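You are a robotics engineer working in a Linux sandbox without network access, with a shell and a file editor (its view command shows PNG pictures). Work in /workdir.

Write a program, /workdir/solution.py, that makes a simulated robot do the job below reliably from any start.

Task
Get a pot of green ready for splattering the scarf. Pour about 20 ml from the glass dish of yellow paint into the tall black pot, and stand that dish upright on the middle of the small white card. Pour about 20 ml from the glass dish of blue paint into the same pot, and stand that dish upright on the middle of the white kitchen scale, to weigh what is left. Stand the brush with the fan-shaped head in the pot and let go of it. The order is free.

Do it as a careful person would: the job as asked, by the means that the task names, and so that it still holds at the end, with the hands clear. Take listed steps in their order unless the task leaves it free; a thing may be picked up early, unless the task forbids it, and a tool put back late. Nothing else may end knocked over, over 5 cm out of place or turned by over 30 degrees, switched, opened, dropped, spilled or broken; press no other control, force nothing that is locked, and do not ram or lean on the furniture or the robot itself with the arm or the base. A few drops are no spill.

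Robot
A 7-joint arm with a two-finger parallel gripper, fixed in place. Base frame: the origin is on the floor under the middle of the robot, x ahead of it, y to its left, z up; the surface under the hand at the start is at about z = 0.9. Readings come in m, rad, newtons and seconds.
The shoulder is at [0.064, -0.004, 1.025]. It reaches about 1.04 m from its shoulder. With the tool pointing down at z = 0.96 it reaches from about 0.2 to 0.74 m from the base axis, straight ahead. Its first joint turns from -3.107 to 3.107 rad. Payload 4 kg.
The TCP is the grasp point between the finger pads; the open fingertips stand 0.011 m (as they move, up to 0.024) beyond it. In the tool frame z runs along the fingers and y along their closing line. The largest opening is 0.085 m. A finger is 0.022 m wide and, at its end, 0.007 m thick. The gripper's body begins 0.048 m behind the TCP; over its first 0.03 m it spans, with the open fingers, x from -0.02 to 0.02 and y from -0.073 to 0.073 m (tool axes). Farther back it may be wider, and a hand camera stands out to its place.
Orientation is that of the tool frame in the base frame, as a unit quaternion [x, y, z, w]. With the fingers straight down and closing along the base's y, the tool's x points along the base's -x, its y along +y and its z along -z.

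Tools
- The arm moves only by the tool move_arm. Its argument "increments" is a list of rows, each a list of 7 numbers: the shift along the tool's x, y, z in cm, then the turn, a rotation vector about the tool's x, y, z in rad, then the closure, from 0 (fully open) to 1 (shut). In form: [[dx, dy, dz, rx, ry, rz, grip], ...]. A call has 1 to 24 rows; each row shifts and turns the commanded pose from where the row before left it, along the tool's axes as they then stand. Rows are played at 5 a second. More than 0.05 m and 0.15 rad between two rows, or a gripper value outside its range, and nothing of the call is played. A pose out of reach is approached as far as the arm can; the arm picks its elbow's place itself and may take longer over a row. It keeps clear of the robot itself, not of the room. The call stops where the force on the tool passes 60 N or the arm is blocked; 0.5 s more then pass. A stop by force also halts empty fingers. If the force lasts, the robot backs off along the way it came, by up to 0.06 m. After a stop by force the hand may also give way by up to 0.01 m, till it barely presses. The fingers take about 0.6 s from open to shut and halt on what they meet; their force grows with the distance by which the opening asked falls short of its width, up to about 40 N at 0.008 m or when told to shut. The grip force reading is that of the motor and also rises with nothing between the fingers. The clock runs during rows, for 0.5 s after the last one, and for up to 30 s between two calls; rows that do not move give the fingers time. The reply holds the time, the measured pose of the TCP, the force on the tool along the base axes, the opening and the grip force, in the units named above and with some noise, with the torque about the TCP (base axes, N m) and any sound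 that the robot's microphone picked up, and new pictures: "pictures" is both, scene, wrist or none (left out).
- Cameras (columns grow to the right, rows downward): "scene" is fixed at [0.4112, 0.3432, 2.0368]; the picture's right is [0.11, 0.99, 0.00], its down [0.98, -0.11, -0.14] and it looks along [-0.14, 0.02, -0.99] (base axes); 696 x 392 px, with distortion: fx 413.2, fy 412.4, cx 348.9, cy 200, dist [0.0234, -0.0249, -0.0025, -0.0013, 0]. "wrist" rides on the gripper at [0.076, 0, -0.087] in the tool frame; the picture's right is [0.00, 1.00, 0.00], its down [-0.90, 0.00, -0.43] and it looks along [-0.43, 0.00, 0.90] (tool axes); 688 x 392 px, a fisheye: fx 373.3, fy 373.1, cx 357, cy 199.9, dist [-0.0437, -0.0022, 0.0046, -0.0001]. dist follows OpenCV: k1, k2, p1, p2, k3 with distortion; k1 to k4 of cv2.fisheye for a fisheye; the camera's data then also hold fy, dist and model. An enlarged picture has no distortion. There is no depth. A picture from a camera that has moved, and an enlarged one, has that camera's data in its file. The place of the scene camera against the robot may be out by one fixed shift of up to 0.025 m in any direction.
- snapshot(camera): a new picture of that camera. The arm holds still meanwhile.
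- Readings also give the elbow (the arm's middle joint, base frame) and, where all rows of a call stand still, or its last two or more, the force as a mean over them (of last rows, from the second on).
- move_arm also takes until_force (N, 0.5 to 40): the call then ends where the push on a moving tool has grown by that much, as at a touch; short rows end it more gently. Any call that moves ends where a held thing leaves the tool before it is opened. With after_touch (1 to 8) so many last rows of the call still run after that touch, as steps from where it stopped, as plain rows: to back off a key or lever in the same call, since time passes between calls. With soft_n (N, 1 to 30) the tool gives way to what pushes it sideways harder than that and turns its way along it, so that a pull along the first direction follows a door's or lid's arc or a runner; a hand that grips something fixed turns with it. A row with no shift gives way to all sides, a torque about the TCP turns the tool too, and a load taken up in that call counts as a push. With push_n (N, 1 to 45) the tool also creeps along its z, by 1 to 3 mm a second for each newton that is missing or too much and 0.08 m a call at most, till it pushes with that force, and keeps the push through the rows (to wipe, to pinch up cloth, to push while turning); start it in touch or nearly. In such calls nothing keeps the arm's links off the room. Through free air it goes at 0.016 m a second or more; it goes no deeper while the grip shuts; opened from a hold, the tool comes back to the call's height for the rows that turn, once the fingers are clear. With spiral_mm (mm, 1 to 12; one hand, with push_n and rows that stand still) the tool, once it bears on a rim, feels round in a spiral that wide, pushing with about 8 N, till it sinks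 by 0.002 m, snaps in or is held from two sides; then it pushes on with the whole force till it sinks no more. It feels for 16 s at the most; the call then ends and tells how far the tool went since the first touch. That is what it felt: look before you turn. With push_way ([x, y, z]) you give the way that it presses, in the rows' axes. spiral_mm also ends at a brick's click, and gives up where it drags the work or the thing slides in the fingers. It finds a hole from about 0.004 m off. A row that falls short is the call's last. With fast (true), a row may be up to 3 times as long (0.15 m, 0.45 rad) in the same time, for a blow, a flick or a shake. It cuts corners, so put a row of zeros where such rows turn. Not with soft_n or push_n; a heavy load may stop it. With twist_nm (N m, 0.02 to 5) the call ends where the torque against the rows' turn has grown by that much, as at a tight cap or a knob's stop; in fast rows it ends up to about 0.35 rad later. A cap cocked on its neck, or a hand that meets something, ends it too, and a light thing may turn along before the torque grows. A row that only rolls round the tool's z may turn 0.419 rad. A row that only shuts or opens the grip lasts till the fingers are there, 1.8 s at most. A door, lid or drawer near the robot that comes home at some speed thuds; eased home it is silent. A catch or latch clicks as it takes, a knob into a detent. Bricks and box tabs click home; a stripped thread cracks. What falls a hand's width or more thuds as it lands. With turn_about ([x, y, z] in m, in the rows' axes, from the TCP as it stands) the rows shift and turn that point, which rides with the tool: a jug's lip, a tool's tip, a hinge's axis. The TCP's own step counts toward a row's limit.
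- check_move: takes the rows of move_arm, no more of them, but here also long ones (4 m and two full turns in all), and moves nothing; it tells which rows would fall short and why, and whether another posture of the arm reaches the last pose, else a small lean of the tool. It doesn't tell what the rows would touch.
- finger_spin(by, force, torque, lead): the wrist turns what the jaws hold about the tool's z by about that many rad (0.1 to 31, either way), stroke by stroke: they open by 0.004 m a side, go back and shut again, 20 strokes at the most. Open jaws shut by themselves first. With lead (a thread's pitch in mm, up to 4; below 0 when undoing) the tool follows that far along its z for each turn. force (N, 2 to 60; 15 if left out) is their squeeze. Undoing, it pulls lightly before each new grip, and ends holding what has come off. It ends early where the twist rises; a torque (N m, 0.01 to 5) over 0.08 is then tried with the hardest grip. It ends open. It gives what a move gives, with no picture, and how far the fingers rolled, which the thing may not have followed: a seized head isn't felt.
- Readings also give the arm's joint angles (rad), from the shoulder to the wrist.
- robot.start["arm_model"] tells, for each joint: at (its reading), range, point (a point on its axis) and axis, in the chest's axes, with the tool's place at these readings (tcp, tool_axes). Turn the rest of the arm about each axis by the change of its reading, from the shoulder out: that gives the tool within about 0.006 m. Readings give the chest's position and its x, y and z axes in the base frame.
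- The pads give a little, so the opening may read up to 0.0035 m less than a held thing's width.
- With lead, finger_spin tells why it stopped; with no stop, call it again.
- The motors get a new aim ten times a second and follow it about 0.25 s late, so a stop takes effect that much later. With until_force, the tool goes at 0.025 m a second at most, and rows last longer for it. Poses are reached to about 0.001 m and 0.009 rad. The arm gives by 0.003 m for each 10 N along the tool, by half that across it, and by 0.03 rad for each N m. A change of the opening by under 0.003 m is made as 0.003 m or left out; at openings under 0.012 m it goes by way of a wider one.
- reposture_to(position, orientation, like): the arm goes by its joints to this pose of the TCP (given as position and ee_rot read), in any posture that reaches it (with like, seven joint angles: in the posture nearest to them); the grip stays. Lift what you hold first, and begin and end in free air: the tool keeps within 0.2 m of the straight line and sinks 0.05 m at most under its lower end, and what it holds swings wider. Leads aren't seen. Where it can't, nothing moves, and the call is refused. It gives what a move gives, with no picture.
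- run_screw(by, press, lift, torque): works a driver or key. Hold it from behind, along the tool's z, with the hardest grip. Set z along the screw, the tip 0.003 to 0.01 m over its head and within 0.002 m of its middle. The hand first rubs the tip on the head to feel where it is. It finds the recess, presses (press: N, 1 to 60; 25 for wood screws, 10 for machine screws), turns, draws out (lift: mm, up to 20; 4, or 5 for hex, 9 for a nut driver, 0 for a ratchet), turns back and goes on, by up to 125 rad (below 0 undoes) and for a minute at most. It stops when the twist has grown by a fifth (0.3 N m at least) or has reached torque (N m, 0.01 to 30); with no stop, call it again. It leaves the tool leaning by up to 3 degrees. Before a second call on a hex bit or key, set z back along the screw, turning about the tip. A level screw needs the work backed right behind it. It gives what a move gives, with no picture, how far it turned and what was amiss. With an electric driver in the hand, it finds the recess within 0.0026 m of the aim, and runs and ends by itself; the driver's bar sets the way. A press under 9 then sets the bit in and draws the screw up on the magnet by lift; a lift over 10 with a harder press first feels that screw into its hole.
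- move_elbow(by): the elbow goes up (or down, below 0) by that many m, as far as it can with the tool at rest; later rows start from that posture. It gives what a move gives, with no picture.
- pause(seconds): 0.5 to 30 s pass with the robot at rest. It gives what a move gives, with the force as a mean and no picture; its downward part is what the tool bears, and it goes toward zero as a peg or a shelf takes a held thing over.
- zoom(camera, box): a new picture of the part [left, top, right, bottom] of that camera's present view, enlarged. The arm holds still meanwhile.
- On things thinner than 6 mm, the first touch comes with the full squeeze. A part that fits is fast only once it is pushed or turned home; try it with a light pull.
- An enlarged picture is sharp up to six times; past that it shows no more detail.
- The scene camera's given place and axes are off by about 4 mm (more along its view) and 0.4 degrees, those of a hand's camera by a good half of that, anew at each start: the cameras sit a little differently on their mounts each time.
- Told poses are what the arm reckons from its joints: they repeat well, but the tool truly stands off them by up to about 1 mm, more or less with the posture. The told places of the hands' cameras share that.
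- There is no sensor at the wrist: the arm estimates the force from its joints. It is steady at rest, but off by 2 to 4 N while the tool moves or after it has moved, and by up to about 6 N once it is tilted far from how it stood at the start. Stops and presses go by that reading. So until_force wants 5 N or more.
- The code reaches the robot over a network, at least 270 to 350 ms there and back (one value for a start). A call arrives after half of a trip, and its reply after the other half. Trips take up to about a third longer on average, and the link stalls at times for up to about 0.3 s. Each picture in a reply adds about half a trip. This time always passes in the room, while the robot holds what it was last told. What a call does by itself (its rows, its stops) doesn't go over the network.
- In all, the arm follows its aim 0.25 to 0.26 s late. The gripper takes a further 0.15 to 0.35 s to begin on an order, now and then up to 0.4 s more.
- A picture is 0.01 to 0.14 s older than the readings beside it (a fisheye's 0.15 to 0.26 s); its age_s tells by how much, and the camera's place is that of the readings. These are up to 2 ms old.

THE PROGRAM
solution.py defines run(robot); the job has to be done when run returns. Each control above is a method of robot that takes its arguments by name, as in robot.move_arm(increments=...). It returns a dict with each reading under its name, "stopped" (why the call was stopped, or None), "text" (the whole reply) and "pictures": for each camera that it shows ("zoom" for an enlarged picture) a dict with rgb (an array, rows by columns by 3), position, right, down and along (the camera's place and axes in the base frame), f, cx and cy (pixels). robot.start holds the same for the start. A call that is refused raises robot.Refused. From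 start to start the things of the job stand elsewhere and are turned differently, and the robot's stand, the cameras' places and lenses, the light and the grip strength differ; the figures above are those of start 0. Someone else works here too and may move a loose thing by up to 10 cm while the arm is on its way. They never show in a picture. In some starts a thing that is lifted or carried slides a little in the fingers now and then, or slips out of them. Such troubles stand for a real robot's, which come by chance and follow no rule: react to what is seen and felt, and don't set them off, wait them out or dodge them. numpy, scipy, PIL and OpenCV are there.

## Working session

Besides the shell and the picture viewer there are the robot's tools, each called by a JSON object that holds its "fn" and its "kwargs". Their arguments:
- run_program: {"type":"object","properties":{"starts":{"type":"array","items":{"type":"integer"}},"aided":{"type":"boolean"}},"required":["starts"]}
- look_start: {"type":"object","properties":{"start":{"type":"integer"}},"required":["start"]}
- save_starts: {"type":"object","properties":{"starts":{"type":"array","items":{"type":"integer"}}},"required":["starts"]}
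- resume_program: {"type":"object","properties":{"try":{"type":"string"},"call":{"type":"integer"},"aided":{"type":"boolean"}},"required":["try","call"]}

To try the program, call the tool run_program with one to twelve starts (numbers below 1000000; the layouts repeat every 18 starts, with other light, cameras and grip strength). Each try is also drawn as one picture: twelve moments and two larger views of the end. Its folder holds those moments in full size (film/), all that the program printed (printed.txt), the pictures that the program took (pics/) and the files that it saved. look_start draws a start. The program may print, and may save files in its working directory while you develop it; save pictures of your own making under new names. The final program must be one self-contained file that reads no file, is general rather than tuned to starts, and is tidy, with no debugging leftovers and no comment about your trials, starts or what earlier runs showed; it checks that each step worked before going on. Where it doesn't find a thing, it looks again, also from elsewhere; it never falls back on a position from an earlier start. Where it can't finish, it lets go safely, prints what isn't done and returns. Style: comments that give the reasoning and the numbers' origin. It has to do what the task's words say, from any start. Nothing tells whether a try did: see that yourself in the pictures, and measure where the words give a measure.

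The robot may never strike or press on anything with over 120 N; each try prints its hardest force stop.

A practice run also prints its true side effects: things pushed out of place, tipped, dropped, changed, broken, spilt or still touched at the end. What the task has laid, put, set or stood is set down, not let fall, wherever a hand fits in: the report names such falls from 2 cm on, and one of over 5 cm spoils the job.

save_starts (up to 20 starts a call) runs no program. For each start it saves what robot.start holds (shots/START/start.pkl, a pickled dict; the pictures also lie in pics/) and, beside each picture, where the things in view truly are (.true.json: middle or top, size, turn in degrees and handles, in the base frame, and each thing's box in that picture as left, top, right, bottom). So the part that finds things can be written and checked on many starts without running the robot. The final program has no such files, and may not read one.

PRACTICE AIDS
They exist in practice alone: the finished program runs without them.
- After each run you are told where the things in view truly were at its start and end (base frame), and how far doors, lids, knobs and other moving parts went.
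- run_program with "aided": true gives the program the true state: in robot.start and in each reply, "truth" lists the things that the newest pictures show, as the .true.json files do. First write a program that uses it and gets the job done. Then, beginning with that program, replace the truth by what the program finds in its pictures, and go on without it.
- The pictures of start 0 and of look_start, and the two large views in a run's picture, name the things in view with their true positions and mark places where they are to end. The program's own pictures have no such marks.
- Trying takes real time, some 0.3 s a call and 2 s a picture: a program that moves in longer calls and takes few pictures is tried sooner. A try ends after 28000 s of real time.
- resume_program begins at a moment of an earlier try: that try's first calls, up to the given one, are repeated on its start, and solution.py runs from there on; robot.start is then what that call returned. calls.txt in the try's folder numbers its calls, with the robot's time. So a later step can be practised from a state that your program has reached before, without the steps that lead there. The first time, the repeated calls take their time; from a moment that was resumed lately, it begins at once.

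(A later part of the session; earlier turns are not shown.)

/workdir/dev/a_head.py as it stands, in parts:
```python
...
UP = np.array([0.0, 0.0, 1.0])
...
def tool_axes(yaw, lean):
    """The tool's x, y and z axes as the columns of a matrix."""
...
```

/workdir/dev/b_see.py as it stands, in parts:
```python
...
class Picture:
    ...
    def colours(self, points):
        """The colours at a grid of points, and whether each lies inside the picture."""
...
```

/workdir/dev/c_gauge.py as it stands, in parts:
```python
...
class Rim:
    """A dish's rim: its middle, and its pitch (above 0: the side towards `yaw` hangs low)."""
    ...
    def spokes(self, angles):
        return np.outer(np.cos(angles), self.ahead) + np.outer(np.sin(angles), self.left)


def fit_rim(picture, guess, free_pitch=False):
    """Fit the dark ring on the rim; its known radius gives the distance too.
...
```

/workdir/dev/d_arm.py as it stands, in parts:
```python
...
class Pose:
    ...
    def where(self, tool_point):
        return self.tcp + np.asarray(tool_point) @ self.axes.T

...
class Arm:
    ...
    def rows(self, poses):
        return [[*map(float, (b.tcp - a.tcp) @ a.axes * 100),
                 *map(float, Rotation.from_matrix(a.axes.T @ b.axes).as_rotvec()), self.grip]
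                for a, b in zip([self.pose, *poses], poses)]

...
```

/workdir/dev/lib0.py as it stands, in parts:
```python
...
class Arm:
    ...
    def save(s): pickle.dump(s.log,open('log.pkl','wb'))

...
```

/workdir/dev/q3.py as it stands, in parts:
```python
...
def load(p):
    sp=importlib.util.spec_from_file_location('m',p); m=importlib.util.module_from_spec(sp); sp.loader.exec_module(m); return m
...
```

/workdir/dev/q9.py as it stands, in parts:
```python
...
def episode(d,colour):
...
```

View /workdir/m2.png

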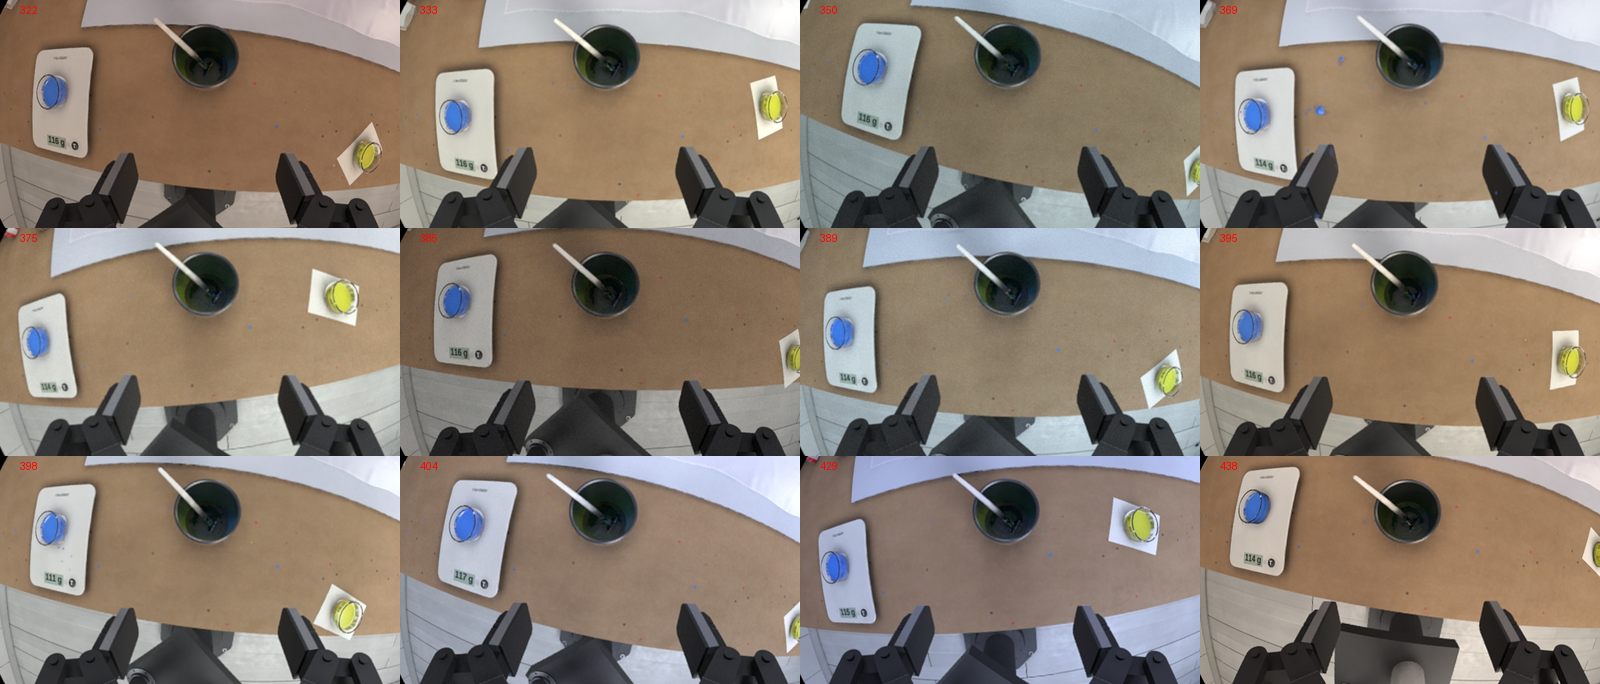

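```bash
cd /workdir/dev; time python3 q9.py
```

```text
start200 b 21 full 12.2 used  -1.9 true  -2.6 | ring [ 0.4 -2.3 -2.4 -2.2] | depth [12.2 10.2 10.8] | sup [85 55 65 54] | d [-4.7 -1.5] [ 0.7 -0.4]
start201 b 22 full 12.2 used  -0.5 true  -0.5 | ring [-0.9 -1.  -1.1 -0.8] | depth [12.2 12.5 10.7] | sup [104  81  81  77] | d [-0.6  0.3] [ 0.4 -0.2]
start202 b 22 full 12.1 used  -0.1 true   0.1 | ring [-1.  -0.6 -0.   1.2] | depth [12.1 12.1 12.3] | sup [97 78 80 69] | d [-0.2  0.1] [ 0. -0.]
start203 b 22 full 12.2 used  -0.4 true  -0.3 | ring [-1.2 -1.  -0.5  0.7] | depth [12.2 12.2 12.1] | sup [104  78  71  58] | d [ 0.1 -0.1] [ 0.1 -0.1]
start204 b 22 full 12.3 used  -0.1 true  -0.3 | ring [-1.  -0.4 -0.2  0.5] | depth [12.3 12.3 12.2] | sup [103  90  92  70] | d [ 0.2 -0.2] [ 0.2 -0.1]
start205 b 21 full 12.0 used   0.2 true  -0.0 | ring [ 0.8  1.1 -0.4  0.3] | depth [12.  12.  12.5] | sup [86 68 75 61] | d [-0.8  0.4] [ 0.3 -0.1]
start206 b 23 full 12.1 used   0.0 true   1.0 | ring [ 0.5  0.7 -0.4  0.6] | depth [12.1 11.9 12.3] | sup [82 71 80 68] | d [-0.6  0.3] [ 0.1 -0.1]
start207 b 21 full 12.3 used  -0.0 true  -0.9 | ring [-0.7 -0.1 -0.2  0.8] | depth [12.3 12.3 12.5] | sup [99 70 75 68] | d [ 0.1 -0.1] [-0. -0.]
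start208 b 23 full 12.2 used   0.0 true   0.8 | ring [-0.9 -0.1  0.2  1.4] | depth [12.2 12.2 12. ] | sup [102  78  80  65] | d [ 0.1 -0.1] [-0.3  0.1]
start209 b 21 full 12.3 used  -1.1 true  -1.9 | ring [-0.9 -1.  -1.8 -3. ] | depth [12.3 12.3 13. ] | sup [102  80  79  61] | d [-1.1 -0.3] [ 0.4 -0.3]
start210 b 24 full 12.3 used  -0.4 true   0.9 | ring [-1.6 -1.  -0.6  1.2] | depth [12.3 12.2 12.1] | sup [96 64 67 54] | d [ 0.7 -0.5] [-0.4  0. ]
start211 b 22 full 12.0 used   0.5 true   1.0 | ring [0.6 1.3 0.3 0.5] | depth [12.  12.2 12.4] | sup [84 77 87 69] | d [-0.1  0.1] [-0.  0.]
start212 b 22 full 12.2 used  -0.3 true  -0.2 | ring [-0.9 -0.9 -0.1  0.7] | depth [12.2 11.8 12.2] | sup [100  79  69  63] | d [-0. -0.] [-0.  0.]
start213 b 23 full 12.1 used  -0.3 true   0.7 | ring [-1.1 -0.5 -0.9  1.1] | depth [12.1 12.1 12.2] | sup [99 78 70 60] | d [-0.2  0.1] [ 0.3 -0.2]
start214 b 22 full 12.1 used   0.4 true   0.6 | ring [ 0.3  1.3 -0.2  0.8] | depth [12.1 12.4 12.6] | sup [82 75 79 71] | d [-0.3  0.2] [ 0.1 -0.1]
start215 b 22 full 12.2 used   0.8 true   0.8 | ring [-0.6  1.6  0.4  1. ] | depth [12.2 12.  12.5] | sup [98 68 83 72] | d [-0.1  0. ] [-0.1  0.1]
start216 b 21 full 12.2 used   0.4 true  -0.3 | ring [ 0.3  1.3 -0.2  0.1] | depth [12.2 12.3 12.6] | sup [88 73 89 70] | d [-0.5  0.2] [0.1 0. ]
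start217 b 24 full 12.3 used  -0.5 true   0.8 | ring [-1.2 -1.3 -0.1  0.7] | depth [12.3 11.9 12. ] | sup [97 82 81 69] | d [-0.4  0.1] [ 0.2 -0.1]
start322 b 21 full 12.1 used   0.5 true   0.3 | ring [ 0.9  1.5 -0.2  0.3] | depth [12.1 11.8 12.5] | sup [84 67 77 68] | d [-0.5  0.2] [ 0.1 -0. ]
start333 b 21 full 12.3 used  -0.4 true  -1.0 | ring [-0.9  0.8 -1.1  0.4] | depth [12.3 10.7 10.9] | sup [100  55  70  65] | d [-1.   0.6] [1.7 0.2]
start350 b 21 full 12.0 used   0.4 true   0.5 | ring [ 0.8  1.6 -0.3  0.1] | depth [12.  12.1 12.7] | sup [86 78 85 69] | d [-0.5  0.3] [ 0.2 -0.1]
start369 b 23 full 12.2 used  -0.1 true   0.9 | ring [-0.6  0.3 -0.7  0.4] | depth [11.7 11.6 11.9] | sup [73 60 75 61] | d [-1.   1.3] [ 0.4 -0.2]
start375 b 23 full 12.3 used  -0.2 true   0.6 | ring [-0.9 -0.5 -0.7  1.1] | depth [12.3 12.3 12.4] | sup [103  77  70  65] | d [-0.2  0.1] [ 0.2 -0.1]
start385 b 21 full 12.1 used   0.7 true   0.5 | ring [1.  1.6 0.1 0.9] | depth [12.1 12.1 12.7] | sup [84 77 83 65] | d [-0.3  0.1] [-0.2  0.1]
start389 b 23 full 12.2 used  -0.2 true   0.8 | ring [-0.8 -0.9 -0.2  0.8] | depth [12.2 12.1 12.2] | sup [101  76  74  66] | d [ 0.1 -0.2] [-0.1  0. ]
start395 b 21 full 12.3 used  -0.2 true  -0.7 | ring [-0.9 -0.3 -0.6 -0.1] | depth [12.3 12.2 10.9] | sup [104  81  69  68] | d [-0.6  0.4] [ 0.4 -0.2]
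start398 b 27 full 12.1 used   1.3 true   5.6 | ring [0.8 1.8 1.8 4.8] | depth [12.1 12.1 11.4] | sup [84 77 58 66] | d [ 1.2 -2.8] [-0.1  0.1]
start404 b 20 full 12.1 used   0.0 true  -0.8 | ring [ 0.9  1.4 -0.7 -1.2] | depth [12.1 12.1 12.9] | sup [88 83 96 75] | d [-1.2  0.7] [-0.1  0.4]
start429 b 22 full 12.2 used  -0.2 true   0.1 | ring [-0.9 -0.3 -0.8  1.1] | depth [12.2 12.2 12.4] | sup [104  86  69  64] | d [-0.3  0.1] [ 0.2 -0.2]
start438 b 23 full 12.2 used  -0.7 true   0.4 | ring [-1.4 -0.4 -1.4 -0.9] | depth [12.2 12.1 12.6] | sup [98 71 76 66] | d [-0.4  0.1] [-0.7  0.2]
0_start2 y 21 full 14.3 used   0.2 true  -0.3 | ring [-0.1  0.8  0.1  0.4] | depth [14.3 14.3 14.7] | sup [99 93 84 71] | d [-0.2  0.1] [-0.2  0.1]
0_start7 y 22 full 14.3 used   0.8 true   1.1 | ring [0.5 1.3 1.3 0.9] | depth [13.1 13.5 13.8] | sup [64 79 67 65] | d [-0.2  0.1] [-0.1 -0.1]
_start11 y 22 full 14.3 used   0.6 true   1.0 | ring [0.1 1.3 0.7 0.5] | depth [14.3 14.3 14.8] | sup [95 90 88 74] | d [-0.2  0.1] [-0.2 -0. ]
start438 y 23 full 14.4 used  -0.7 true   0.6 | ring [-1.9 -0.8 -1.4 -0.2] | depth [14.4 14.1 14.7] | sup [98 63 77 64] | d [-1.9  1. ] [-0.1 -0.1]
start210 y 23 full 14.7 used  -0.6 true  -0.1 | ring [-1.6 -1.3 -1.1  0.3] | depth [14.7 14.9 14.7] | sup [101  69  69  52] | d [ 0.  -0.1] [ 0.  -0.4]
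start204 y 18 full 14.4 used   0.4 true  -2.5 | ring [ 0.2  0.6  1.  -1.4] | depth [14.4 14.2 12.6] | sup [93 85 52 53] | d [-0.7 -1. ] [-1.7  0.9]
start202 y 21 full 14.3 used   0.6 true   0.4 | ring [0.1 1.1 1.1 1.6] | depth [14.3 14.1 14.5] | sup [101  87  80  65] | d [-0. -0.] [-0.3  0.1]
real	0m31.429s
user	0m37.526s
sys	0m0.844s
```

```bash
cd /workdir/dev; cat q7.py; cat > q10.py <<'EOF'
import sys,pickle,numpy as np,cv2
sys.dont_write_bytecode=True
from q9 import *
from PIL import Image
tiles=[]
for d,c in (('033_start398','blue'),('035_start204','yellow'),('021_start200','blue')):
    E,_=episode('/workdir/runs/'+d,c)
    row=[]
    for p,pose in E:
        im=Image.fromarray(p.rgb.clip(0,255).astype('uint8')).resize((392,392))
        row.append(np.asarray(im))
    tiles.append(np.hstack(row))
Image.fromarray(np.vstack(tiles)).save('/workdir/m.png')
EOF
python3 q10.py
```

```text
"""Rebuild the gauge views of clean runs (tool pose from the zoom camera's pose)."""
import sys,glob,json,pickle
sys.dont_write_bytecode=True
import numpy as np
from PIL import Image
from scipy.spatial.transform import Rotation
sys.path.insert(0,'/workdir')
import solution as S
log=pickle.load(open('/workdir/runs/034_start398/log.pkl','rb'))
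def cam_axes(d): return np.column_stack([d['right'],d['down'],d['along']])
def ortho(M): u,_,v=np.linalg.svd(M); return u@v
rd=log[0]['rep']; W0=None; Z0=None
for e in log:
    if e['name'] in('move_arm','reposture_to','pause'): rd=e['rep']
    A=Rotation.from_quat(rd['ee_rot']).as_matrix()
    if e['name']=='zoom' and Z0 is None:
        d=e['rep']['pictures']['zoom']; Z0=(A.T@cam_axes(d),(np.array(d['position'])-rd['position'])@A)
    if e['name']=='snapshot' and W0 is None:
        d=e['rep']['pictures']['wrist']; W0=(A.T@cam_axes(d),(np.array(d['position'])-rd['position'])@A)
def view(f,K,**kw):
    d=json.load(open(f[:-4]+'.json')); d['rgb']=np.asarray(Image.open(f).convert('RGB'))
    A=ortho(cam_axes(d)@K[0].T); tcp=np.array(d['position'])-A@K[1]
    return d,dict(position=tcp,ee_rot=Rotation.from_matrix(A).as_quat(),elbow=[0,0,0],opening=0.067)
def views(d):
    w,r=view(d+'/pics/000_wrist.png',W0)
    se=S.side_error(S.Picture(w,r,True)); g=S.white_balance(w['rgb'])
    return se,g,[(f[-12:-9],)+view(f,Z0) for f in sorted(glob.glob(d+'/pics/*zoom.png'))]
if __name__=='__main__':
    print(Z0,W0)
    for d in sys.argv[1:]:
        se,g,V=views('/workdir/runs/'+d); print(d,'side',se)
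        for n,data,r in V:
            p=S.Picture(data,r,True,g,None,se); pose=S.Pose.of(r['position'],p.axes,0.0)
            col='yellow' if S.paint_index(p.rgb[200,150:200].mean(0),'yellow')>0.6 else 'blue'
            guess=S.Rim(pose.where(S.RIM_OVER_TCP*S.UP@S.tool_axes(0,S.LEAN)),pose.yaw,S.LEAN-pose.lean)
            s,rim=S.fit_rim(p,guess,True); s0,rim0=S.fit_rim(p,guess,False)
            f=lambda x:'%.1f'%(1000*x) if x else None
            print(n,col,'z %.3f lean %.1f'%(pose.tcp[2],np.degrees(pose.lean)),'| free: sup',s,'level lean %.1f'%np.degrees(pose.lean+rim.pitch),((rim.centre-pose.tcp)@pose.axes*1000).round(1),'depth',f(S.paint_depth(p,rim,col)),'| fixed: sup',s0,'depth',f(S.paint_depth(p,rim0,col)))
```

View /workdir/m.png

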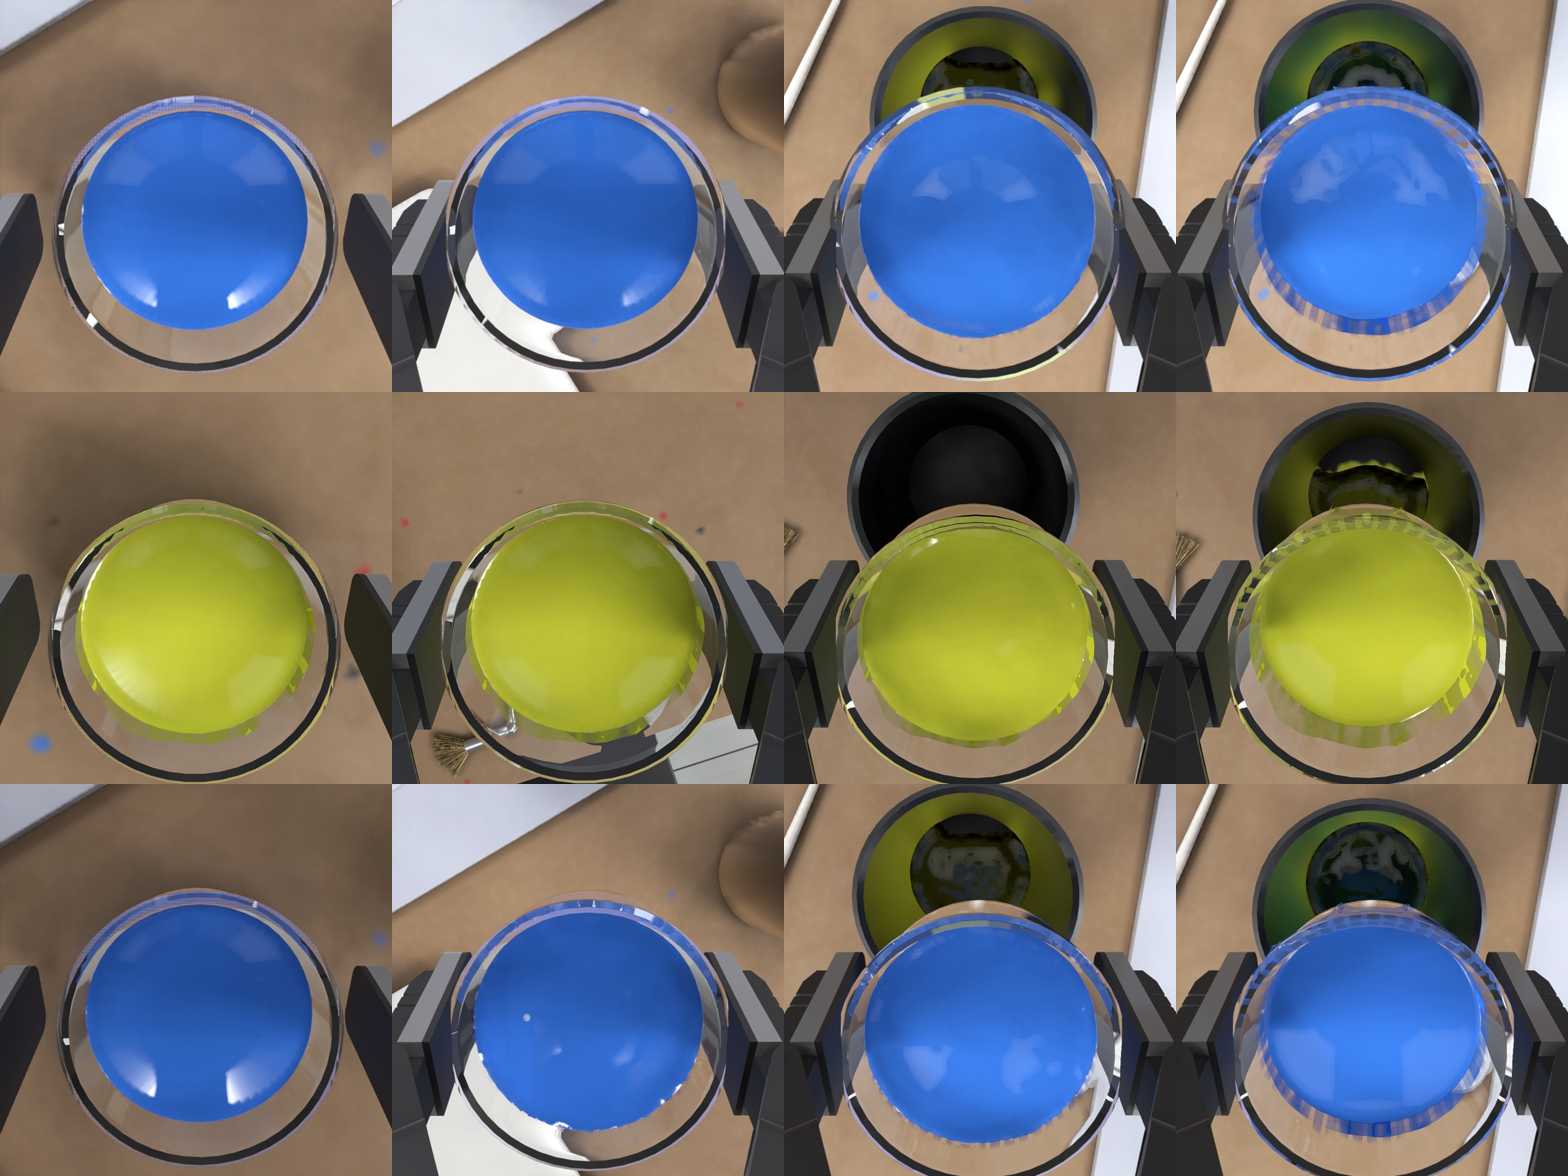

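```bash
cd /workdir/dev; sed -n 1,140p b_see.py
```

```text
# ------------------------------------------------------------------ seeing

def tint_of(rgb):
    """Red over green and green over blue, as logarithms: the same in light and in shade."""
    return -np.diff(np.log(rgb + 4), axis=-1)


def white_balance(rgb):
    """Gains that undo a camera's colour cast, by giving the table's paper its true tint.

    Whatever the cast, the paper is the warmest large thing in a view of the table.
    No gain is below 1, so a white that was cut off at 255 stays white.
    """
    pixels = np.asarray(rgb, np.float32).reshape(-1, 3)
    pixels = pixels[pixels[:, 1] > 45]                      # the tint of dark pixels is noise
    tints = tint_of(pixels)
    tints = tints[np.abs(tints[:, 0] - tints[:, 1]) < 0.3]  # leaves out red and yellow paint
    warmth = tints.sum(1)
    paper = np.percentile(warmth, 97)
    for _ in range(4):
        alike = np.abs(warmth - paper) < 0.15               # a third of the way to grey
        paper = np.median(warmth[alike])
    log_gains = np.cumsum([0.0, *(np.median(tints[alike], axis=0) - PAPER_TINT)])
    return np.exp(log_gains - log_gains.min()).astype(np.float32)


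class Picture:
    """A camera's picture that can be asked for the colour at points in the room."""

    def __init__(self, data, reading, on_hand, gains=1.0, load=None, side_error=0.0):
        self.data, self.on_hand, self.load = data, on_hand, load
        self.rgb = np.minimum(np.asarray(data["rgb"], np.float32) * gains, 255)
        self.tcp = np.asarray(reading["position"], float)
        self.axes = Rotation.from_quat(reading["ee_rot"]).as_matrix()
        self.eye = np.asarray(data["position"], float) - on_hand * side_error * self.axes[:, 1]
        self.elbow = np.asarray(reading["elbow"], float)
        self.opening = reading["opening"]

    def pixels(self, points):
        """Columns and rows of points, by OpenCV's lens models."""
        cam = self.data
        x, y, z = ((points - self.eye) @ np.asarray(cam[k]) for k in ("right", "down", "along"))
        k = cam.get("dist")
        if k is not None and cam.get("model") == "fisheye":
            r = np.hypot(x, y) + 1e-9
            t = np.arctan2(r, z)
            gain = t * np.polyval([k[3], k[2], k[1], k[0], 1.0], t * t) / r
            a, b = x * gain, y * gain
        else:
            z = np.maximum(z, 1e-3)
            a, b = x / z, y / z
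            if k is not None:
                r2 = np.minimum(a * a + b * b, 2.0)   # the polynomial folds back far outside
                gain = np.polyval([k[4], k[1], k[0], 1.0], r2)
                a, b = (a * gain + 2 * k[2] * a * b + k[3] * (r2 + 2 * a * a),
                        b * gain + 2 * k[3] * a * b + k[2] * (r2 + 2 * b * b))
        return cam["cx"] + cam["f"] * a, cam["cy"] + cam.get("fy", cam["f"]) * b

    def colours(self, points):
        """The colours at a grid of points, and whether each lies inside the picture."""
        u, v = self.pixels(points)
        rows, columns = self.rgb.shape[:2]
        inside = (u >= 1) & (u <= columns - 2) & (v >= 1) & (v <= rows - 2)
        rgb = cv2.remap(self.rgb, u.astype(np.float32), v.astype(np.float32),
                        cv2.INTER_LINEAR, borderMode=cv2.BORDER_REPLICATE)
        return rgb, inside

    def hidden(self, points):
        """Which points the robot itself, or what it holds, keeps from this camera."""
        rays = points - self.eye
        rays /= np.linalg.norm(rays, axis=-1, keepdims=True)

        def passes(centre, radius):
            to_centre = centre - self.eye
            return to_centre @ to_centre - (rays @ to_centre) ** 2 < radius ** 2

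        if not self.on_hand:
            wrist = self.tcp - HAND_LENGTH * self.axes[:, 2]
            links = ((self.tcp - 0.04 * self.axes[:, 2], wrist, 0.07),
                     (wrist, self.elbow, 0.05), (self.elbow, SHOULDER, 0.05))
            return np.any([passes(a + (b - a) * s, radius) for a, b, radius in links
                           for s in np.linspace(0, 1, 8)], axis=0)
        # The fingers fill the view below their tips, but for the gap between them.
        eye, way = (self.eye - self.tcp) @ self.axes, rays @ self.axes
        x_at_tips = eye[0] + way[..., 0] * (0.026 - eye[2]) / np.maximum(way[..., 2], 1e-3)
        y_at_pads = np.abs(way[..., 1]) * (eye[0] + 0.012) / np.maximum(-way[..., 0], 1e-3)
        half_gap = 0.0 if self.load else self.opening / 2 - 0.006
        hidden = (x_at_tips < 0.018) & (y_at_pads >= half_gap) & (y_at_pads < 0.12)
        if self.load == "dish":
            hidden |= passes(self.tcp - 0.010 * UP, 0.041)
        elif self.load == "brush":
            hidden |= np.abs(way[..., 1]) < 0.075     # 1 cm a side at the handle's distance
        return hidden | (rays[..., 2] > -0.45)        # grazing views are too smeared to use

    def paper(self):
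        """The colour of the table's brown paper, which all other colours are judged against."""
        pixels = self.rgb[::3, ::3].reshape(-1, 3)
        tint = tint_of(pixels)
        brown = np.all((tint > 0.1) & (tint < 0.55), axis=1) & (pixels[:, 1] > 45)
        return np.median(pixels[brown], axis=0) if brown.sum() > 50 else pixels.mean(axis=0)


def side_error(picture):
    """How far along the closing line the hand's camera sees things off their place.

    A dish leaves the open fingers only 8 mm a side, and the camera's mount may
    take half of that.  The fingers truly mirror each other about the TCP.
    """
    step = 0.0002
    y, z = np.meshgrid(np.arange(-400, 401) * step, np.arange(-0.03, 0.006, 0.001))
    finger_sides = np.stack([np.full_like(y, 0.011), y, z], axis=-1)
    rgb, _ = picture.colours(picture.tcp + finger_sides @ picture.axes.T)
    edges = np.tanh(20 * ndimage.gaussian_filter1d(np.log(rgb.mean(-1) + 15), 2, axis=1, order=1))
    shift = max(range(-60, 61), key=lambda n: -np.sum(edges * np.roll(edges[:, ::-1], n, axis=1)))
    return shift * step / 2


def paint_index(rgb, colour):
    """Near 0 for paper, white and grey in any light; about 1 or more for this paint."""
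    r, g, b = np.moveaxis(np.log(rgb + 8), -1, 0)
    return 2 * g - b - r if colour == "yellow" else b - r


class TopView:
    """What a picture shows of a level plane within the arm's reach, as a map."""

    STEP = 0.0025             # about the scene camera's pixel on the table

    def __init__(self, picture, z, reach=0.85):
        coarse = self.grid(np.arange(-0.3, 0.9, 0.02), np.arange(-0.9, 0.9, 0.02), z)
        shown = coarse[picture.colours(coarse)[1] & ~picture.hidden(coarse)]
        low, high = (shown.min(0), shown.max(0)) if len(shown) else (coarse[0, 0],) * 2
        self.points = self.grid(*(np.arange(low[i] - 0.06, high[i] + 0.06, self.STEP)
                                  for i in (0, 1)), z)
        self.rgb, inside = picture.colours(self.points)
        self.seen = (inside & ~picture.hidden(self.points)).astype(np.float32)
        self.paper = picture.paper()
        self.bright = self.rgb / self.paper
        # How far a colour's tint has come on the way from grey (0) to the paper's (1).
        brown = tint_of(self.rgb) @ PAPER_TINT / (PAPER_TINT @ PAPER_TINT)
```

```bash
cd /workdir/dev; cat > q11.py <<'EOF'
"""Cache the gauge episodes, and draw polar strips of the rim."""
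import sys,pickle,numpy as np,cv2
sys.dont_write_bytecode=True
from q9 import *
from PIL import Image, ImageDraw
T={o[0]:o for o in pickle.load(open('q9.pkl','rb'))}
if __name__=='__main__':
  tiles=[]
  for d,c in (('033_start398','blue'),('035_start204','yellow'),('021_start200','blue'),('021_start202','blue'),('020_start2','yellow')):
    E,_=episode('/workdir/runs/'+d,c); true=np.radians(T['/workdir/runs/'+d][4])
    rimt=S.RIM_OVER_TCP*S.UP@S.tool_axes(0,S.LEAN); row=[]
    for k,(p,pose) in enumerate(E):
        s,rim=S.fit_rim(p,S.Rim(pose.where(rimt),pose.yaw,E[0][1].lean-pose.lean+(true if k>=2 else 0)),False)
        a=np.linspace(-np.pi,np.pi,390); r=S.RING_RADIUS+np.linspace(0.007,-0.007,140)
        rgb,_=p.colours(rim.centre+rim.spokes(a)[None]*r[:,None,None])
        rgb[70,::6]=(255,0,0)
        row.append(np.pad(rgb,((2,2),(2,2),(0,0))))
    tiles.append(np.hstack(row))
  Image.fromarray(np.vstack(tiles).clip(0,255).astype('uint8')).save('/workdir/m2.png')
EOF
python3 q11.py
```

```text
(no output)
```

View /workdir/m2.png

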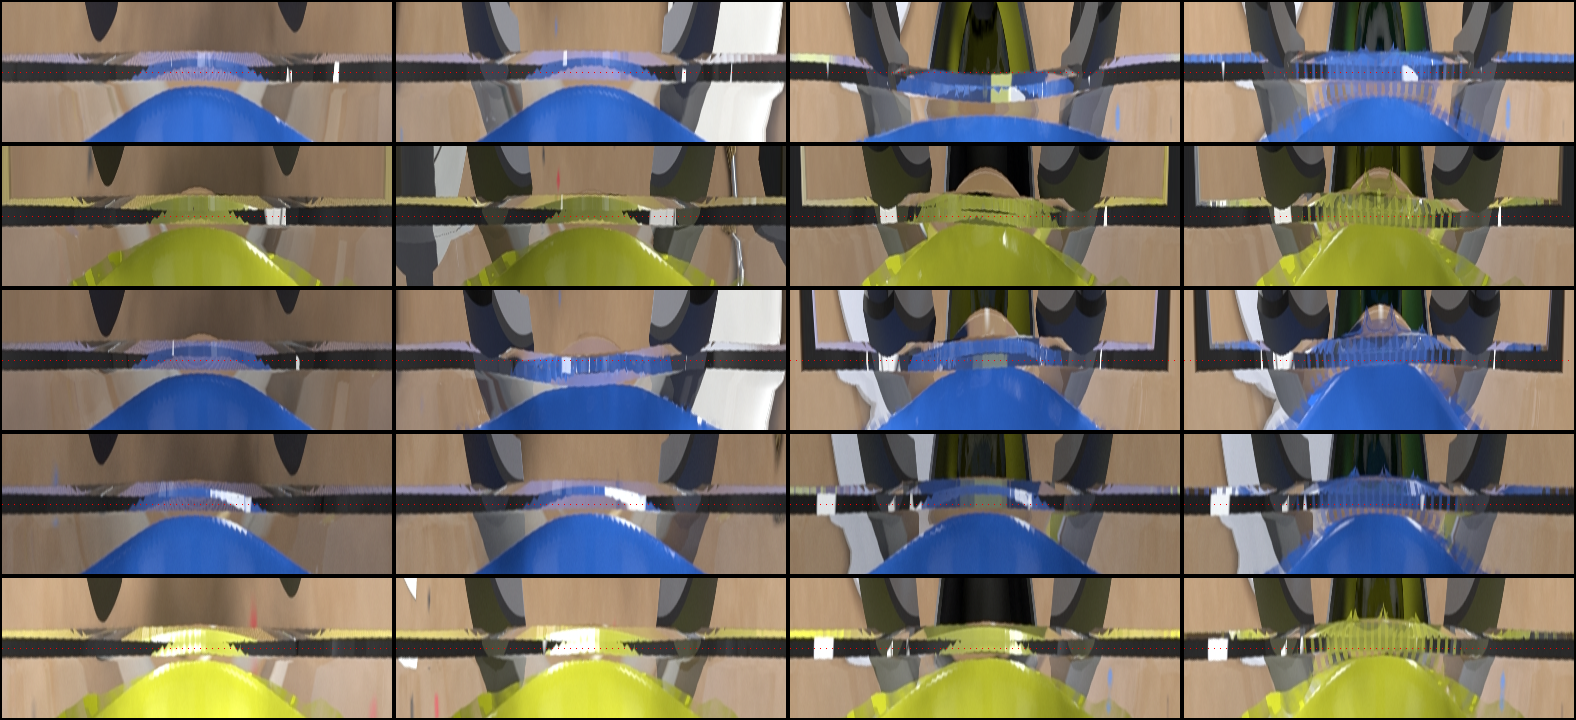

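```bash
cd /workdir/dev; cat > q12.py <<'EOF'
import sys,pickle,numpy as np,cv2
sys.dont_write_bytecode=True
from q9 import *
T={o[0]:o for o in pickle.load(open('q9.pkl','rb'))}
allr=[(d,c) for d in sorted(glob.glob('/workdir/runs/02[12]_*')+glob.glob('/workdir/runs/033_*')) for c in ('yellow','blue')]+[(d,c) for d,c,_,_ in runs if c=='yellow']
def one(a):
    d,c=a
    E,_=episode(d,c)
    if len(E)<4 or E[0][1].tcp[2]>0.95: return None
    rimt=S.RIM_OVER_TCP*S.UP@S.tool_axes(0,S.LEAN); rows=[]
    for k,(p,pose) in enumerate(E):
        guess=S.Rim(pose.where(rimt),pose.yaw,E[0][1].lean-pose.lean)
        out=[]
        for free in (False,True):
            s,rim=S.fit_rim(p,guess,free and k>0)
            pts=rim.centre+S.RING_RADIUS*rim.spokes(np.radians([180.]))
            far=(pts[0]-p.eye)@pose.axes; cen=(rim.centre-p.eye)@pose.axes
            out+= [np.arctan2(-far[0],far[2])*120, 1000*np.linalg.norm(cen), 1000*cen[0],1000*cen[2],s,np.degrees(pose.lean+rim.pitch-E[0][1].lean)]
        if k==0: rimt=(rim.centre-pose.tcp)@pose.axes*[1,0,1]
        rows.append(out)
    true=T[d][4] if d in T and T[d][1]==c else np.nan
    return d,c,true,np.array(rows)
if __name__=='__main__':
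    from multiprocessing import Pool
    R=[r for r in Pool(4).map(one,allr) if r]
    pickle.dump(R,open('q12.pkl','wb'))
    np.set_printoptions(linewidth=200,suppress=True,formatter={'float':lambda x:'%5.1f'%x})
    for d,c,true,r in R:
        D=r[1:]-r[0]
        print(d[-12:],c[0],'true %5.1f'%true,'far',D[:,6],'dist',D[:,7],'| fixed far',D[:,0],'dist',D[:,1],'pitch',r[1:,11])
EOF
nproc; time python3 q12.py
```

```text
2
021_start200 y true   nan far [ -0.3  -0.3  -0.7] dist [  0.9   1.4   1.6] | fixed far [ -0.3  -0.3  -0.7] dist [  0.8   1.5   1.5] pitch [  0.6  -0.6  -1.2]
021_start200 b true  -2.6 far [  0.8   4.1   4.2] dist [  0.7   0.3   0.7] | fixed far [  0.9   4.4   4.4] dist [ -0.5   1.7   0.9] pitch [ -2.3  -2.4  -2.3]
021_start201 y true   nan far [ -0.3  -0.0   0.1] dist [  0.8   1.2   1.2] | fixed far [ -0.4   0.0   0.1] dist [  0.6   1.3   1.1] pitch [  1.5  -0.4   0.2]
021_start201 b true  -0.5 far [ -0.8  -0.8  -0.8] dist [  1.1   1.7   1.7] | fixed far [ -0.8  -0.7  -0.8] dist [  1.6   2.2   1.8] pitch [ -1.0  -1.1  -0.8]
021_start202 y true   nan far [ -0.3   4.2   4.2] dist [  0.8  -5.2  -5.7] | fixed far [ -0.3   4.1   4.0] dist [  0.5  -5.6  -5.8] pitch [  1.2   2.1   5.1]
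021_start202 b true   0.1 far [ -0.4  -0.3  -0.2] dist [  0.9   1.1   1.1] | fixed far [ -0.4  -0.3  -0.3] dist [  0.9   1.1   1.1] pitch [ -0.6  -0.0   1.2]
021_start203 y true   nan far [ -0.4  -0.4  -0.3] dist [  1.1   1.1   1.0] | fixed far [ -0.5  -0.5  -0.4] dist [  0.9   0.9   1.0] pitch [  1.3   0.9   1.1]
021_start203 b true  -0.3 far [ -0.5  -0.4  -0.3] dist [  0.3   0.4   0.4] | fixed far [ -0.4  -0.4  -0.3] dist [  0.8   0.6   0.5] pitch [ -1.0  -0.5   0.7]
021_start204 y true   nan far [ -0.2  -0.2  -0.2] dist [  0.6   1.3   1.3] | fixed far [ -0.2  -0.2  -0.2] dist [  0.6   1.4   1.3] pitch [  0.4  -0.3  -0.3]
021_start204 b true  -0.3 far [ -0.3  -0.3  -0.3] dist [  0.8   0.6   0.6] | fixed far [ -0.3  -0.3  -0.3] dist [  1.0   0.7   0.5] pitch [ -0.4  -0.2   0.5]
021_start205 y true   nan far [ -0.2  -0.2  -0.1] dist [  0.4   0.5   0.4] | fixed far [ -0.3  -0.2  -0.2] dist [  0.2   0.3   0.5] pitch [  1.4   0.9   1.3]
021_start205 b true  -0.0 far [  0.2   0.3   0.2] dist [  1.1   1.7   1.6] | fixed far [  0.2   0.3   0.2] dist [  1.0   1.9   1.5] pitch [  1.1  -0.4   0.3]
021_start206 y true   nan far [ -0.4  -0.4  -0.4] dist [  0.8   0.9   0.8] | fixed far [ -0.5  -0.5  -0.4] dist [  0.6   0.7   0.9] pitch [  1.2   0.7   0.4]
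021_start206 b true   1.0 far [ -0.7  -0.6  -0.6] dist [  0.8   1.2   1.3] | fixed far [ -0.7  -0.6  -0.6] dist [  0.8   1.4   1.2] pitch [  0.7  -0.4   0.6]
021_start207 y true   nan far [ -0.4  -0.4  -0.2] dist [  1.1   1.1   1.2] | fixed far [ -0.4  -0.4  -0.3] dist [  0.9   0.9   1.2] pitch [  1.5   0.8   1.0]
021_start207 b true  -0.9 far [ -0.2  -0.2  -0.1] dist [  0.1  -0.0   0.0] | fixed far [ -0.2  -0.2  -0.1] dist [  0.1   0.0   0.0] pitch [ -0.1  -0.2   0.8]
021_start208 y true   nan far [  0.1   0.2   0.3] dist [  0.4   0.5   0.4] | fixed far [  0.1   0.1   0.2] dist [  0.1   0.2   0.4] pitch [  1.3   1.2   1.3]
021_start208 b true   0.8 far [ -0.2  -0.1  -0.1] dist [  0.6   0.5   0.5] | fixed far [ -0.2  -0.2  -0.1] dist [  0.6   0.5   0.7] pitch [ -0.1   0.2   1.4]
022_start209 y true   nan far [ -0.4  -0.4  -0.3] dist [  1.0   1.2   2.1] | fixed far [ -0.5  -0.4  -0.2] dist [  0.8   1.2   1.7] pitch [  1.2  -0.0  -1.4]
022_start209 b true  -1.9 far [ -0.6   0.2   0.3] dist [  0.1  -0.0   1.3] | fixed far [ -0.5   0.4   0.4] dist [  0.6   1.1   0.6] pitch [ -1.0  -1.8  -3.0]
022_start210 y true   nan far [  0.2   0.2   0.6] dist [  0.3   0.4   0.9] | fixed far [  0.2   0.3   0.6] dist [ -0.4   1.2   0.9] pitch [ -1.4  -1.4  -0.0]
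022_start210 b true   0.9 far [ -0.6  -0.6  -0.2] dist [ -0.0  -0.4   0.8] | fixed far [ -0.6  -0.5  -0.4] dist [  0.7  -0.1   0.2] pitch [ -1.0  -0.6   1.2]
022_start211 y true   nan far [ -0.4  -0.3  -0.2] dist [  0.7   0.7   0.8] | fixed far [ -0.4  -0.4  -0.3] dist [  0.4   0.4   0.7] pitch [  1.2   1.1   1.4]
022_start211 b true   1.0 far [ -0.3  -0.3  -0.3] dist [  0.8   1.1   0.9] | fixed far [ -0.3  -0.3  -0.3] dist [  0.8   0.9   1.0] pitch [  1.3   0.3   0.5]
022_start212 y true   nan far [ -0.2   1.1   1.3] dist [  0.9   0.4   0.7] | fixed far [ -0.2   1.2   1.3] dist [  0.7   0.5   0.2] pitch [  1.1  -1.2  -1.3]
022_start212 b true  -0.2 far [ -0.3  -0.2  -0.1] dist [  0.1   0.3   0.4] | fixed far [ -0.2  -0.2  -0.2] dist [  0.4   0.3   0.4] pitch [ -0.9  -0.1   0.7]
022_start213 y true   nan far [ -0.2  -0.2  -0.1] dist [  0.9   0.9   0.9] | fixed far [ -0.2  -0.2  -0.1] dist [  0.6   0.8   0.8] pitch [  1.4   0.8   0.6]
022_start213 b true   0.7 far [ -0.3  -0.3  -0.2] dist [  0.4   0.7   0.6] | fixed far [ -0.3  -0.2  -0.2] dist [  0.6   0.9   0.5] pitch [ -0.5  -0.9   1.1]
022_start214 y true   nan far [ -0.1  -0.1   0.0] dist [  0.7   0.7   0.7] | fixed far [ -0.1  -0.1  -0.0] dist [  0.5   0.6   0.7] pitch [  1.1   0.6   1.0]
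022_start214 b true   0.6 far [ -0.3  -0.3  -0.3] dist [  0.7   1.0   1.0] | fixed far [ -0.3  -0.3  -0.3] dist [  0.7   1.1   1.0] pitch [  1.3  -0.2   0.8]
022_start215 y true   nan far [ -0.2  -0.2  -0.1] dist [  0.8   0.8   0.9] | fixed far [ -0.2  -0.2  -0.2] dist [  0.5   0.5   0.7] pitch [  1.7   1.0   1.0]
022_start215 b true   0.8 far [ -0.3  -0.3  -0.3] dist [ -0.7  -0.4  -0.4] | fixed far [ -0.4  -0.3  -0.3] dist [ -0.6  -0.5  -0.3] pitch [  1.6   0.4   1.0]
022_start216 y true   nan far [ -0.3  -0.3  -0.2] dist [  0.8   0.9   0.9] | fixed far [ -0.3  -0.3  -0.2] dist [  0.6   0.7   0.8] pitch [  1.2   0.8   0.6]
022_start216 b true  -0.3 far [ -0.5  -0.4  -0.5] dist [  0.7   1.2   1.2] | fixed far [ -0.5  -0.4  -0.5] dist [  0.7   1.3   1.2] pitch [  1.3  -0.2   0.1]
022_start217 y true   nan far [ -0.4  -0.3  -0.2] dist [  0.6   0.7   0.8] | fixed far [ -0.4  -0.4  -0.3] dist [  0.5   0.6   0.8] pitch [  0.5   0.6   0.5]
022_start217 b true   0.8 far [ -0.5  -0.4  -0.3] dist [  0.6   0.6   0.5] | fixed far [ -0.5  -0.4  -0.4] dist [  0.2   0.7   0.4] pitch [ -1.3  -0.1   0.7]
033_start322 y true   nan far [ -0.3   1.4   1.5] dist [  0.8  -0.8  -0.9] | fixed far [ -0.4   1.4   1.5] dist [  0.6  -0.9  -1.0] pitch [  1.3   0.5   0.7]
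033_start322 b true   0.3 far [ -0.3  -0.3  -0.3] dist [  0.7   1.0   1.0] | fixed far [ -0.3  -0.3  -0.3] dist [  0.5   1.0   1.0] pitch [  1.5  -0.2   0.3]
033_start333 y true   nan far [ -0.2  -0.2  -0.1] dist [ -0.5  -0.5  -0.1] | fixed far [ -0.3  -0.3  -0.2] dist [ -0.1  -0.1  -0.1] pitch [  2.1   1.9   1.7]
033_start333 b true  -1.0 far [ -0.4  -0.4  -1.4] dist [  0.5   1.6   1.1] | fixed far [ -0.4  -0.3  -1.4] dist [  0.9   2.0   1.0] pitch [  0.8  -1.1   0.4]
033_start350 y true   nan far [ -0.3  -0.2  -0.2] dist [  0.9   1.0   1.0] | fixed far [ -0.3  -0.3  -0.2] dist [  0.6   0.8   0.9] pitch [  1.4   0.9   1.2]
033_start350 b true   0.5 far [ -0.3  -0.3  -0.4] dist [  0.7   1.1   1.1] | fixed far [ -0.4  -0.3  -0.4] dist [  0.6   1.2   1.1] pitch [  1.6  -0.3   0.1]
033_start369 y true   nan far [ -0.2  -0.2  -0.2] dist [  0.7   0.8   0.7] | fixed far [ -0.2  -0.2  -0.2] dist [  0.6   0.6   0.7] pitch [  1.2   0.6   0.6]
033_start369 b true   0.9 far [ -0.3  -0.9  -0.8] dist [  0.4   2.0   1.7] | fixed far [ -0.3  -0.8  -0.9] dist [  0.5   2.2   1.7] pitch [  0.3  -0.7   0.4]
033_start375 y true   nan far [ -0.2  -0.2  -0.1] dist [  1.0   1.0   1.1] | fixed far [ -0.3  -0.3  -0.2] dist [  0.8   0.8   1.0] pitch [  1.3   0.7   1.0]
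033_start375 b true   0.6 far [ -0.3  -0.3  -0.2] dist [  0.6   0.9   0.7] | fixed far [ -0.3  -0.2  -0.2] dist [  0.7   0.9   0.6] pitch [ -0.5  -0.7   1.1]
033_start385 y true   nan far [ -0.3  -0.2  -0.1] dist [  1.0   1.0   1.1] | fixed far [ -0.4  -0.3  -0.2] dist [  0.7   0.8   1.1] pitch [  1.6   1.4   1.5]
033_start385 b true   0.5 far [ -0.3  -0.2  -0.2] dist [  0.8   1.2   1.3] | fixed far [ -0.3  -0.3  -0.2] dist [  0.9   1.2   1.4] pitch [  1.6   0.1   0.9]
033_start389 y true   nan far [ -0.2  -0.3  -0.2] dist [  0.6   0.6   0.7] | fixed far [ -0.3  -0.3  -0.2] dist [  0.3   0.4   0.9] pitch [  1.5   0.7   0.9]
033_start389 b true   0.8 far [ -0.0   0.1   0.2] dist [ -0.1   0.0   0.2] | fixed far [  0.0   0.1   0.1] dist [  0.3   0.1   0.2] pitch [ -0.9  -0.2   0.9]
033_start395 y true   nan far [ -0.3  -0.3  -0.2] dist [  1.2   1.1   1.1] | fixed far [ -0.3  -0.3  -0.3] dist [  0.8   0.8   1.0] pitch [  1.9   0.9   1.0]
033_start395 b true  -0.7 far [ -0.1  -0.1  -0.1] dist [  0.3   0.8   0.7] | fixed far [ -0.1  -0.0  -0.1] dist [  0.3   1.0   0.7] pitch [ -0.3  -0.6  -0.2]
033_start398 y true   nan far [ -0.4  -0.9  -1.7] dist [  1.0   1.0  -0.2] | fixed far [ -0.4  -0.9  -1.6] dist [  0.8   0.7   0.1] pitch [  1.1   1.4  -1.7]
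033_start398 b true   5.6 far [ -0.2   1.4   1.4] dist [  0.6  -2.5  -3.5] | fixed far [ -0.3   1.3   1.3] dist [  0.5  -2.4  -2.1] pitch [  1.8   1.8   4.8]
033_start404 y true   nan far [ -0.3  -0.2  -0.1] dist [  0.6   1.2   1.3] | fixed far [ -0.4  -0.1  -0.1] dist [  0.3   1.4   1.1] pitch [  1.4  -1.2  -1.4]
033_start404 b true  -0.8 far [ -0.4  -0.4  -0.7] dist [  0.9   1.9   2.4] | fixed far [ -0.4  -0.4  -0.6] dist [  0.8   2.2   2.5] pitch [  1.4  -0.7  -1.2]
033_start429 y true   nan far [ -0.4  -0.4  -0.3] dist [  0.6   0.6   0.7] | fixed far [ -0.4  -0.4  -0.3] dist [  0.3   0.5   0.6] pitch [  1.3   0.7   1.1]
033_start429 b true   0.1 far [ -0.3  -0.3  -0.2] dist [  0.5   0.9   0.6] | fixed far [ -0.3  -0.2  -0.2] dist [  0.6   0.9   0.6] pitch [ -0.3  -0.8   1.1]
033_start438 y true   nan far [ -0.4  -0.2   0.1] dist [  0.8   1.0   1.4] | fixed far [ -0.3  -0.2   0.1] dist [  0.3   1.7   1.5] pitch [ -2.3  -1.2  -0.4]
033_start438 b true   0.4 far [ -0.4  -0.3  -0.2] dist [  0.7   1.0   1.6] | fixed far [ -0.3  -0.2  -0.1] dist [  1.1   1.4   2.0] pitch [ -0.4  -1.4  -0.9]
s/020_start2 y true  -0.3 far [ -0.6  -0.6  -0.5] dist [  1.2   1.2   1.3] | fixed far [ -0.7  -0.6  -0.5] dist [  1.0   1.2   1.4] pitch [  0.8   0.1   0.4]
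s/020_start7 y true   1.1 far [ -0.4  -0.4  -0.3] dist [  1.0   1.1   1.3] | fixed far [ -0.4  -0.4  -0.3] dist [  1.0   1.2   1.2] pitch [  1.3   1.3   0.9]
/020_start11 y true   1.0 far [ -0.1  -0.1  -0.0] dist [  0.7   0.8   0.8] | fixed far [ -0.2  -0.2  -0.0] dist [  0.4   0.6   0.7] pitch [  1.3   0.7   0.6]
035_start438 y true   0.6 far [ -0.3  -0.2   0.0] dist [ -0.1   1.3   2.1] | fixed far [ -0.3  -0.1   0.0] dist [  0.1   2.2   2.2] pitch [ -0.8  -1.4  -0.1]
035_start210 y true  -0.1 far [ -0.3  -0.3   0.1] dist [ -0.1  -0.1   0.4] | fixed far [ -0.3  -0.2   0.1] dist [  0.7   0.6   0.3] pitch [ -1.3  -1.1   0.3]
035_start204 y true  -2.5 far [ -0.4   0.9   0.8] dist [  0.4   0.6   1.9] | fixed far [ -0.4   0.8   0.9] dist [  0.3   0.1   1.9] pitch [  0.6   1.0  -1.3]
035_start202 y true   0.4 far [ -0.3  -0.2  -0.1] dist [  0.5   0.4   0.6] | fixed far [ -0.3  -0.3  -0.2] dist [  0.2   0.2   0.5] pitch [  1.1   1.1   1.6]
real	0m36.702s
user	1m7.884s
sys	0m2.236s
```

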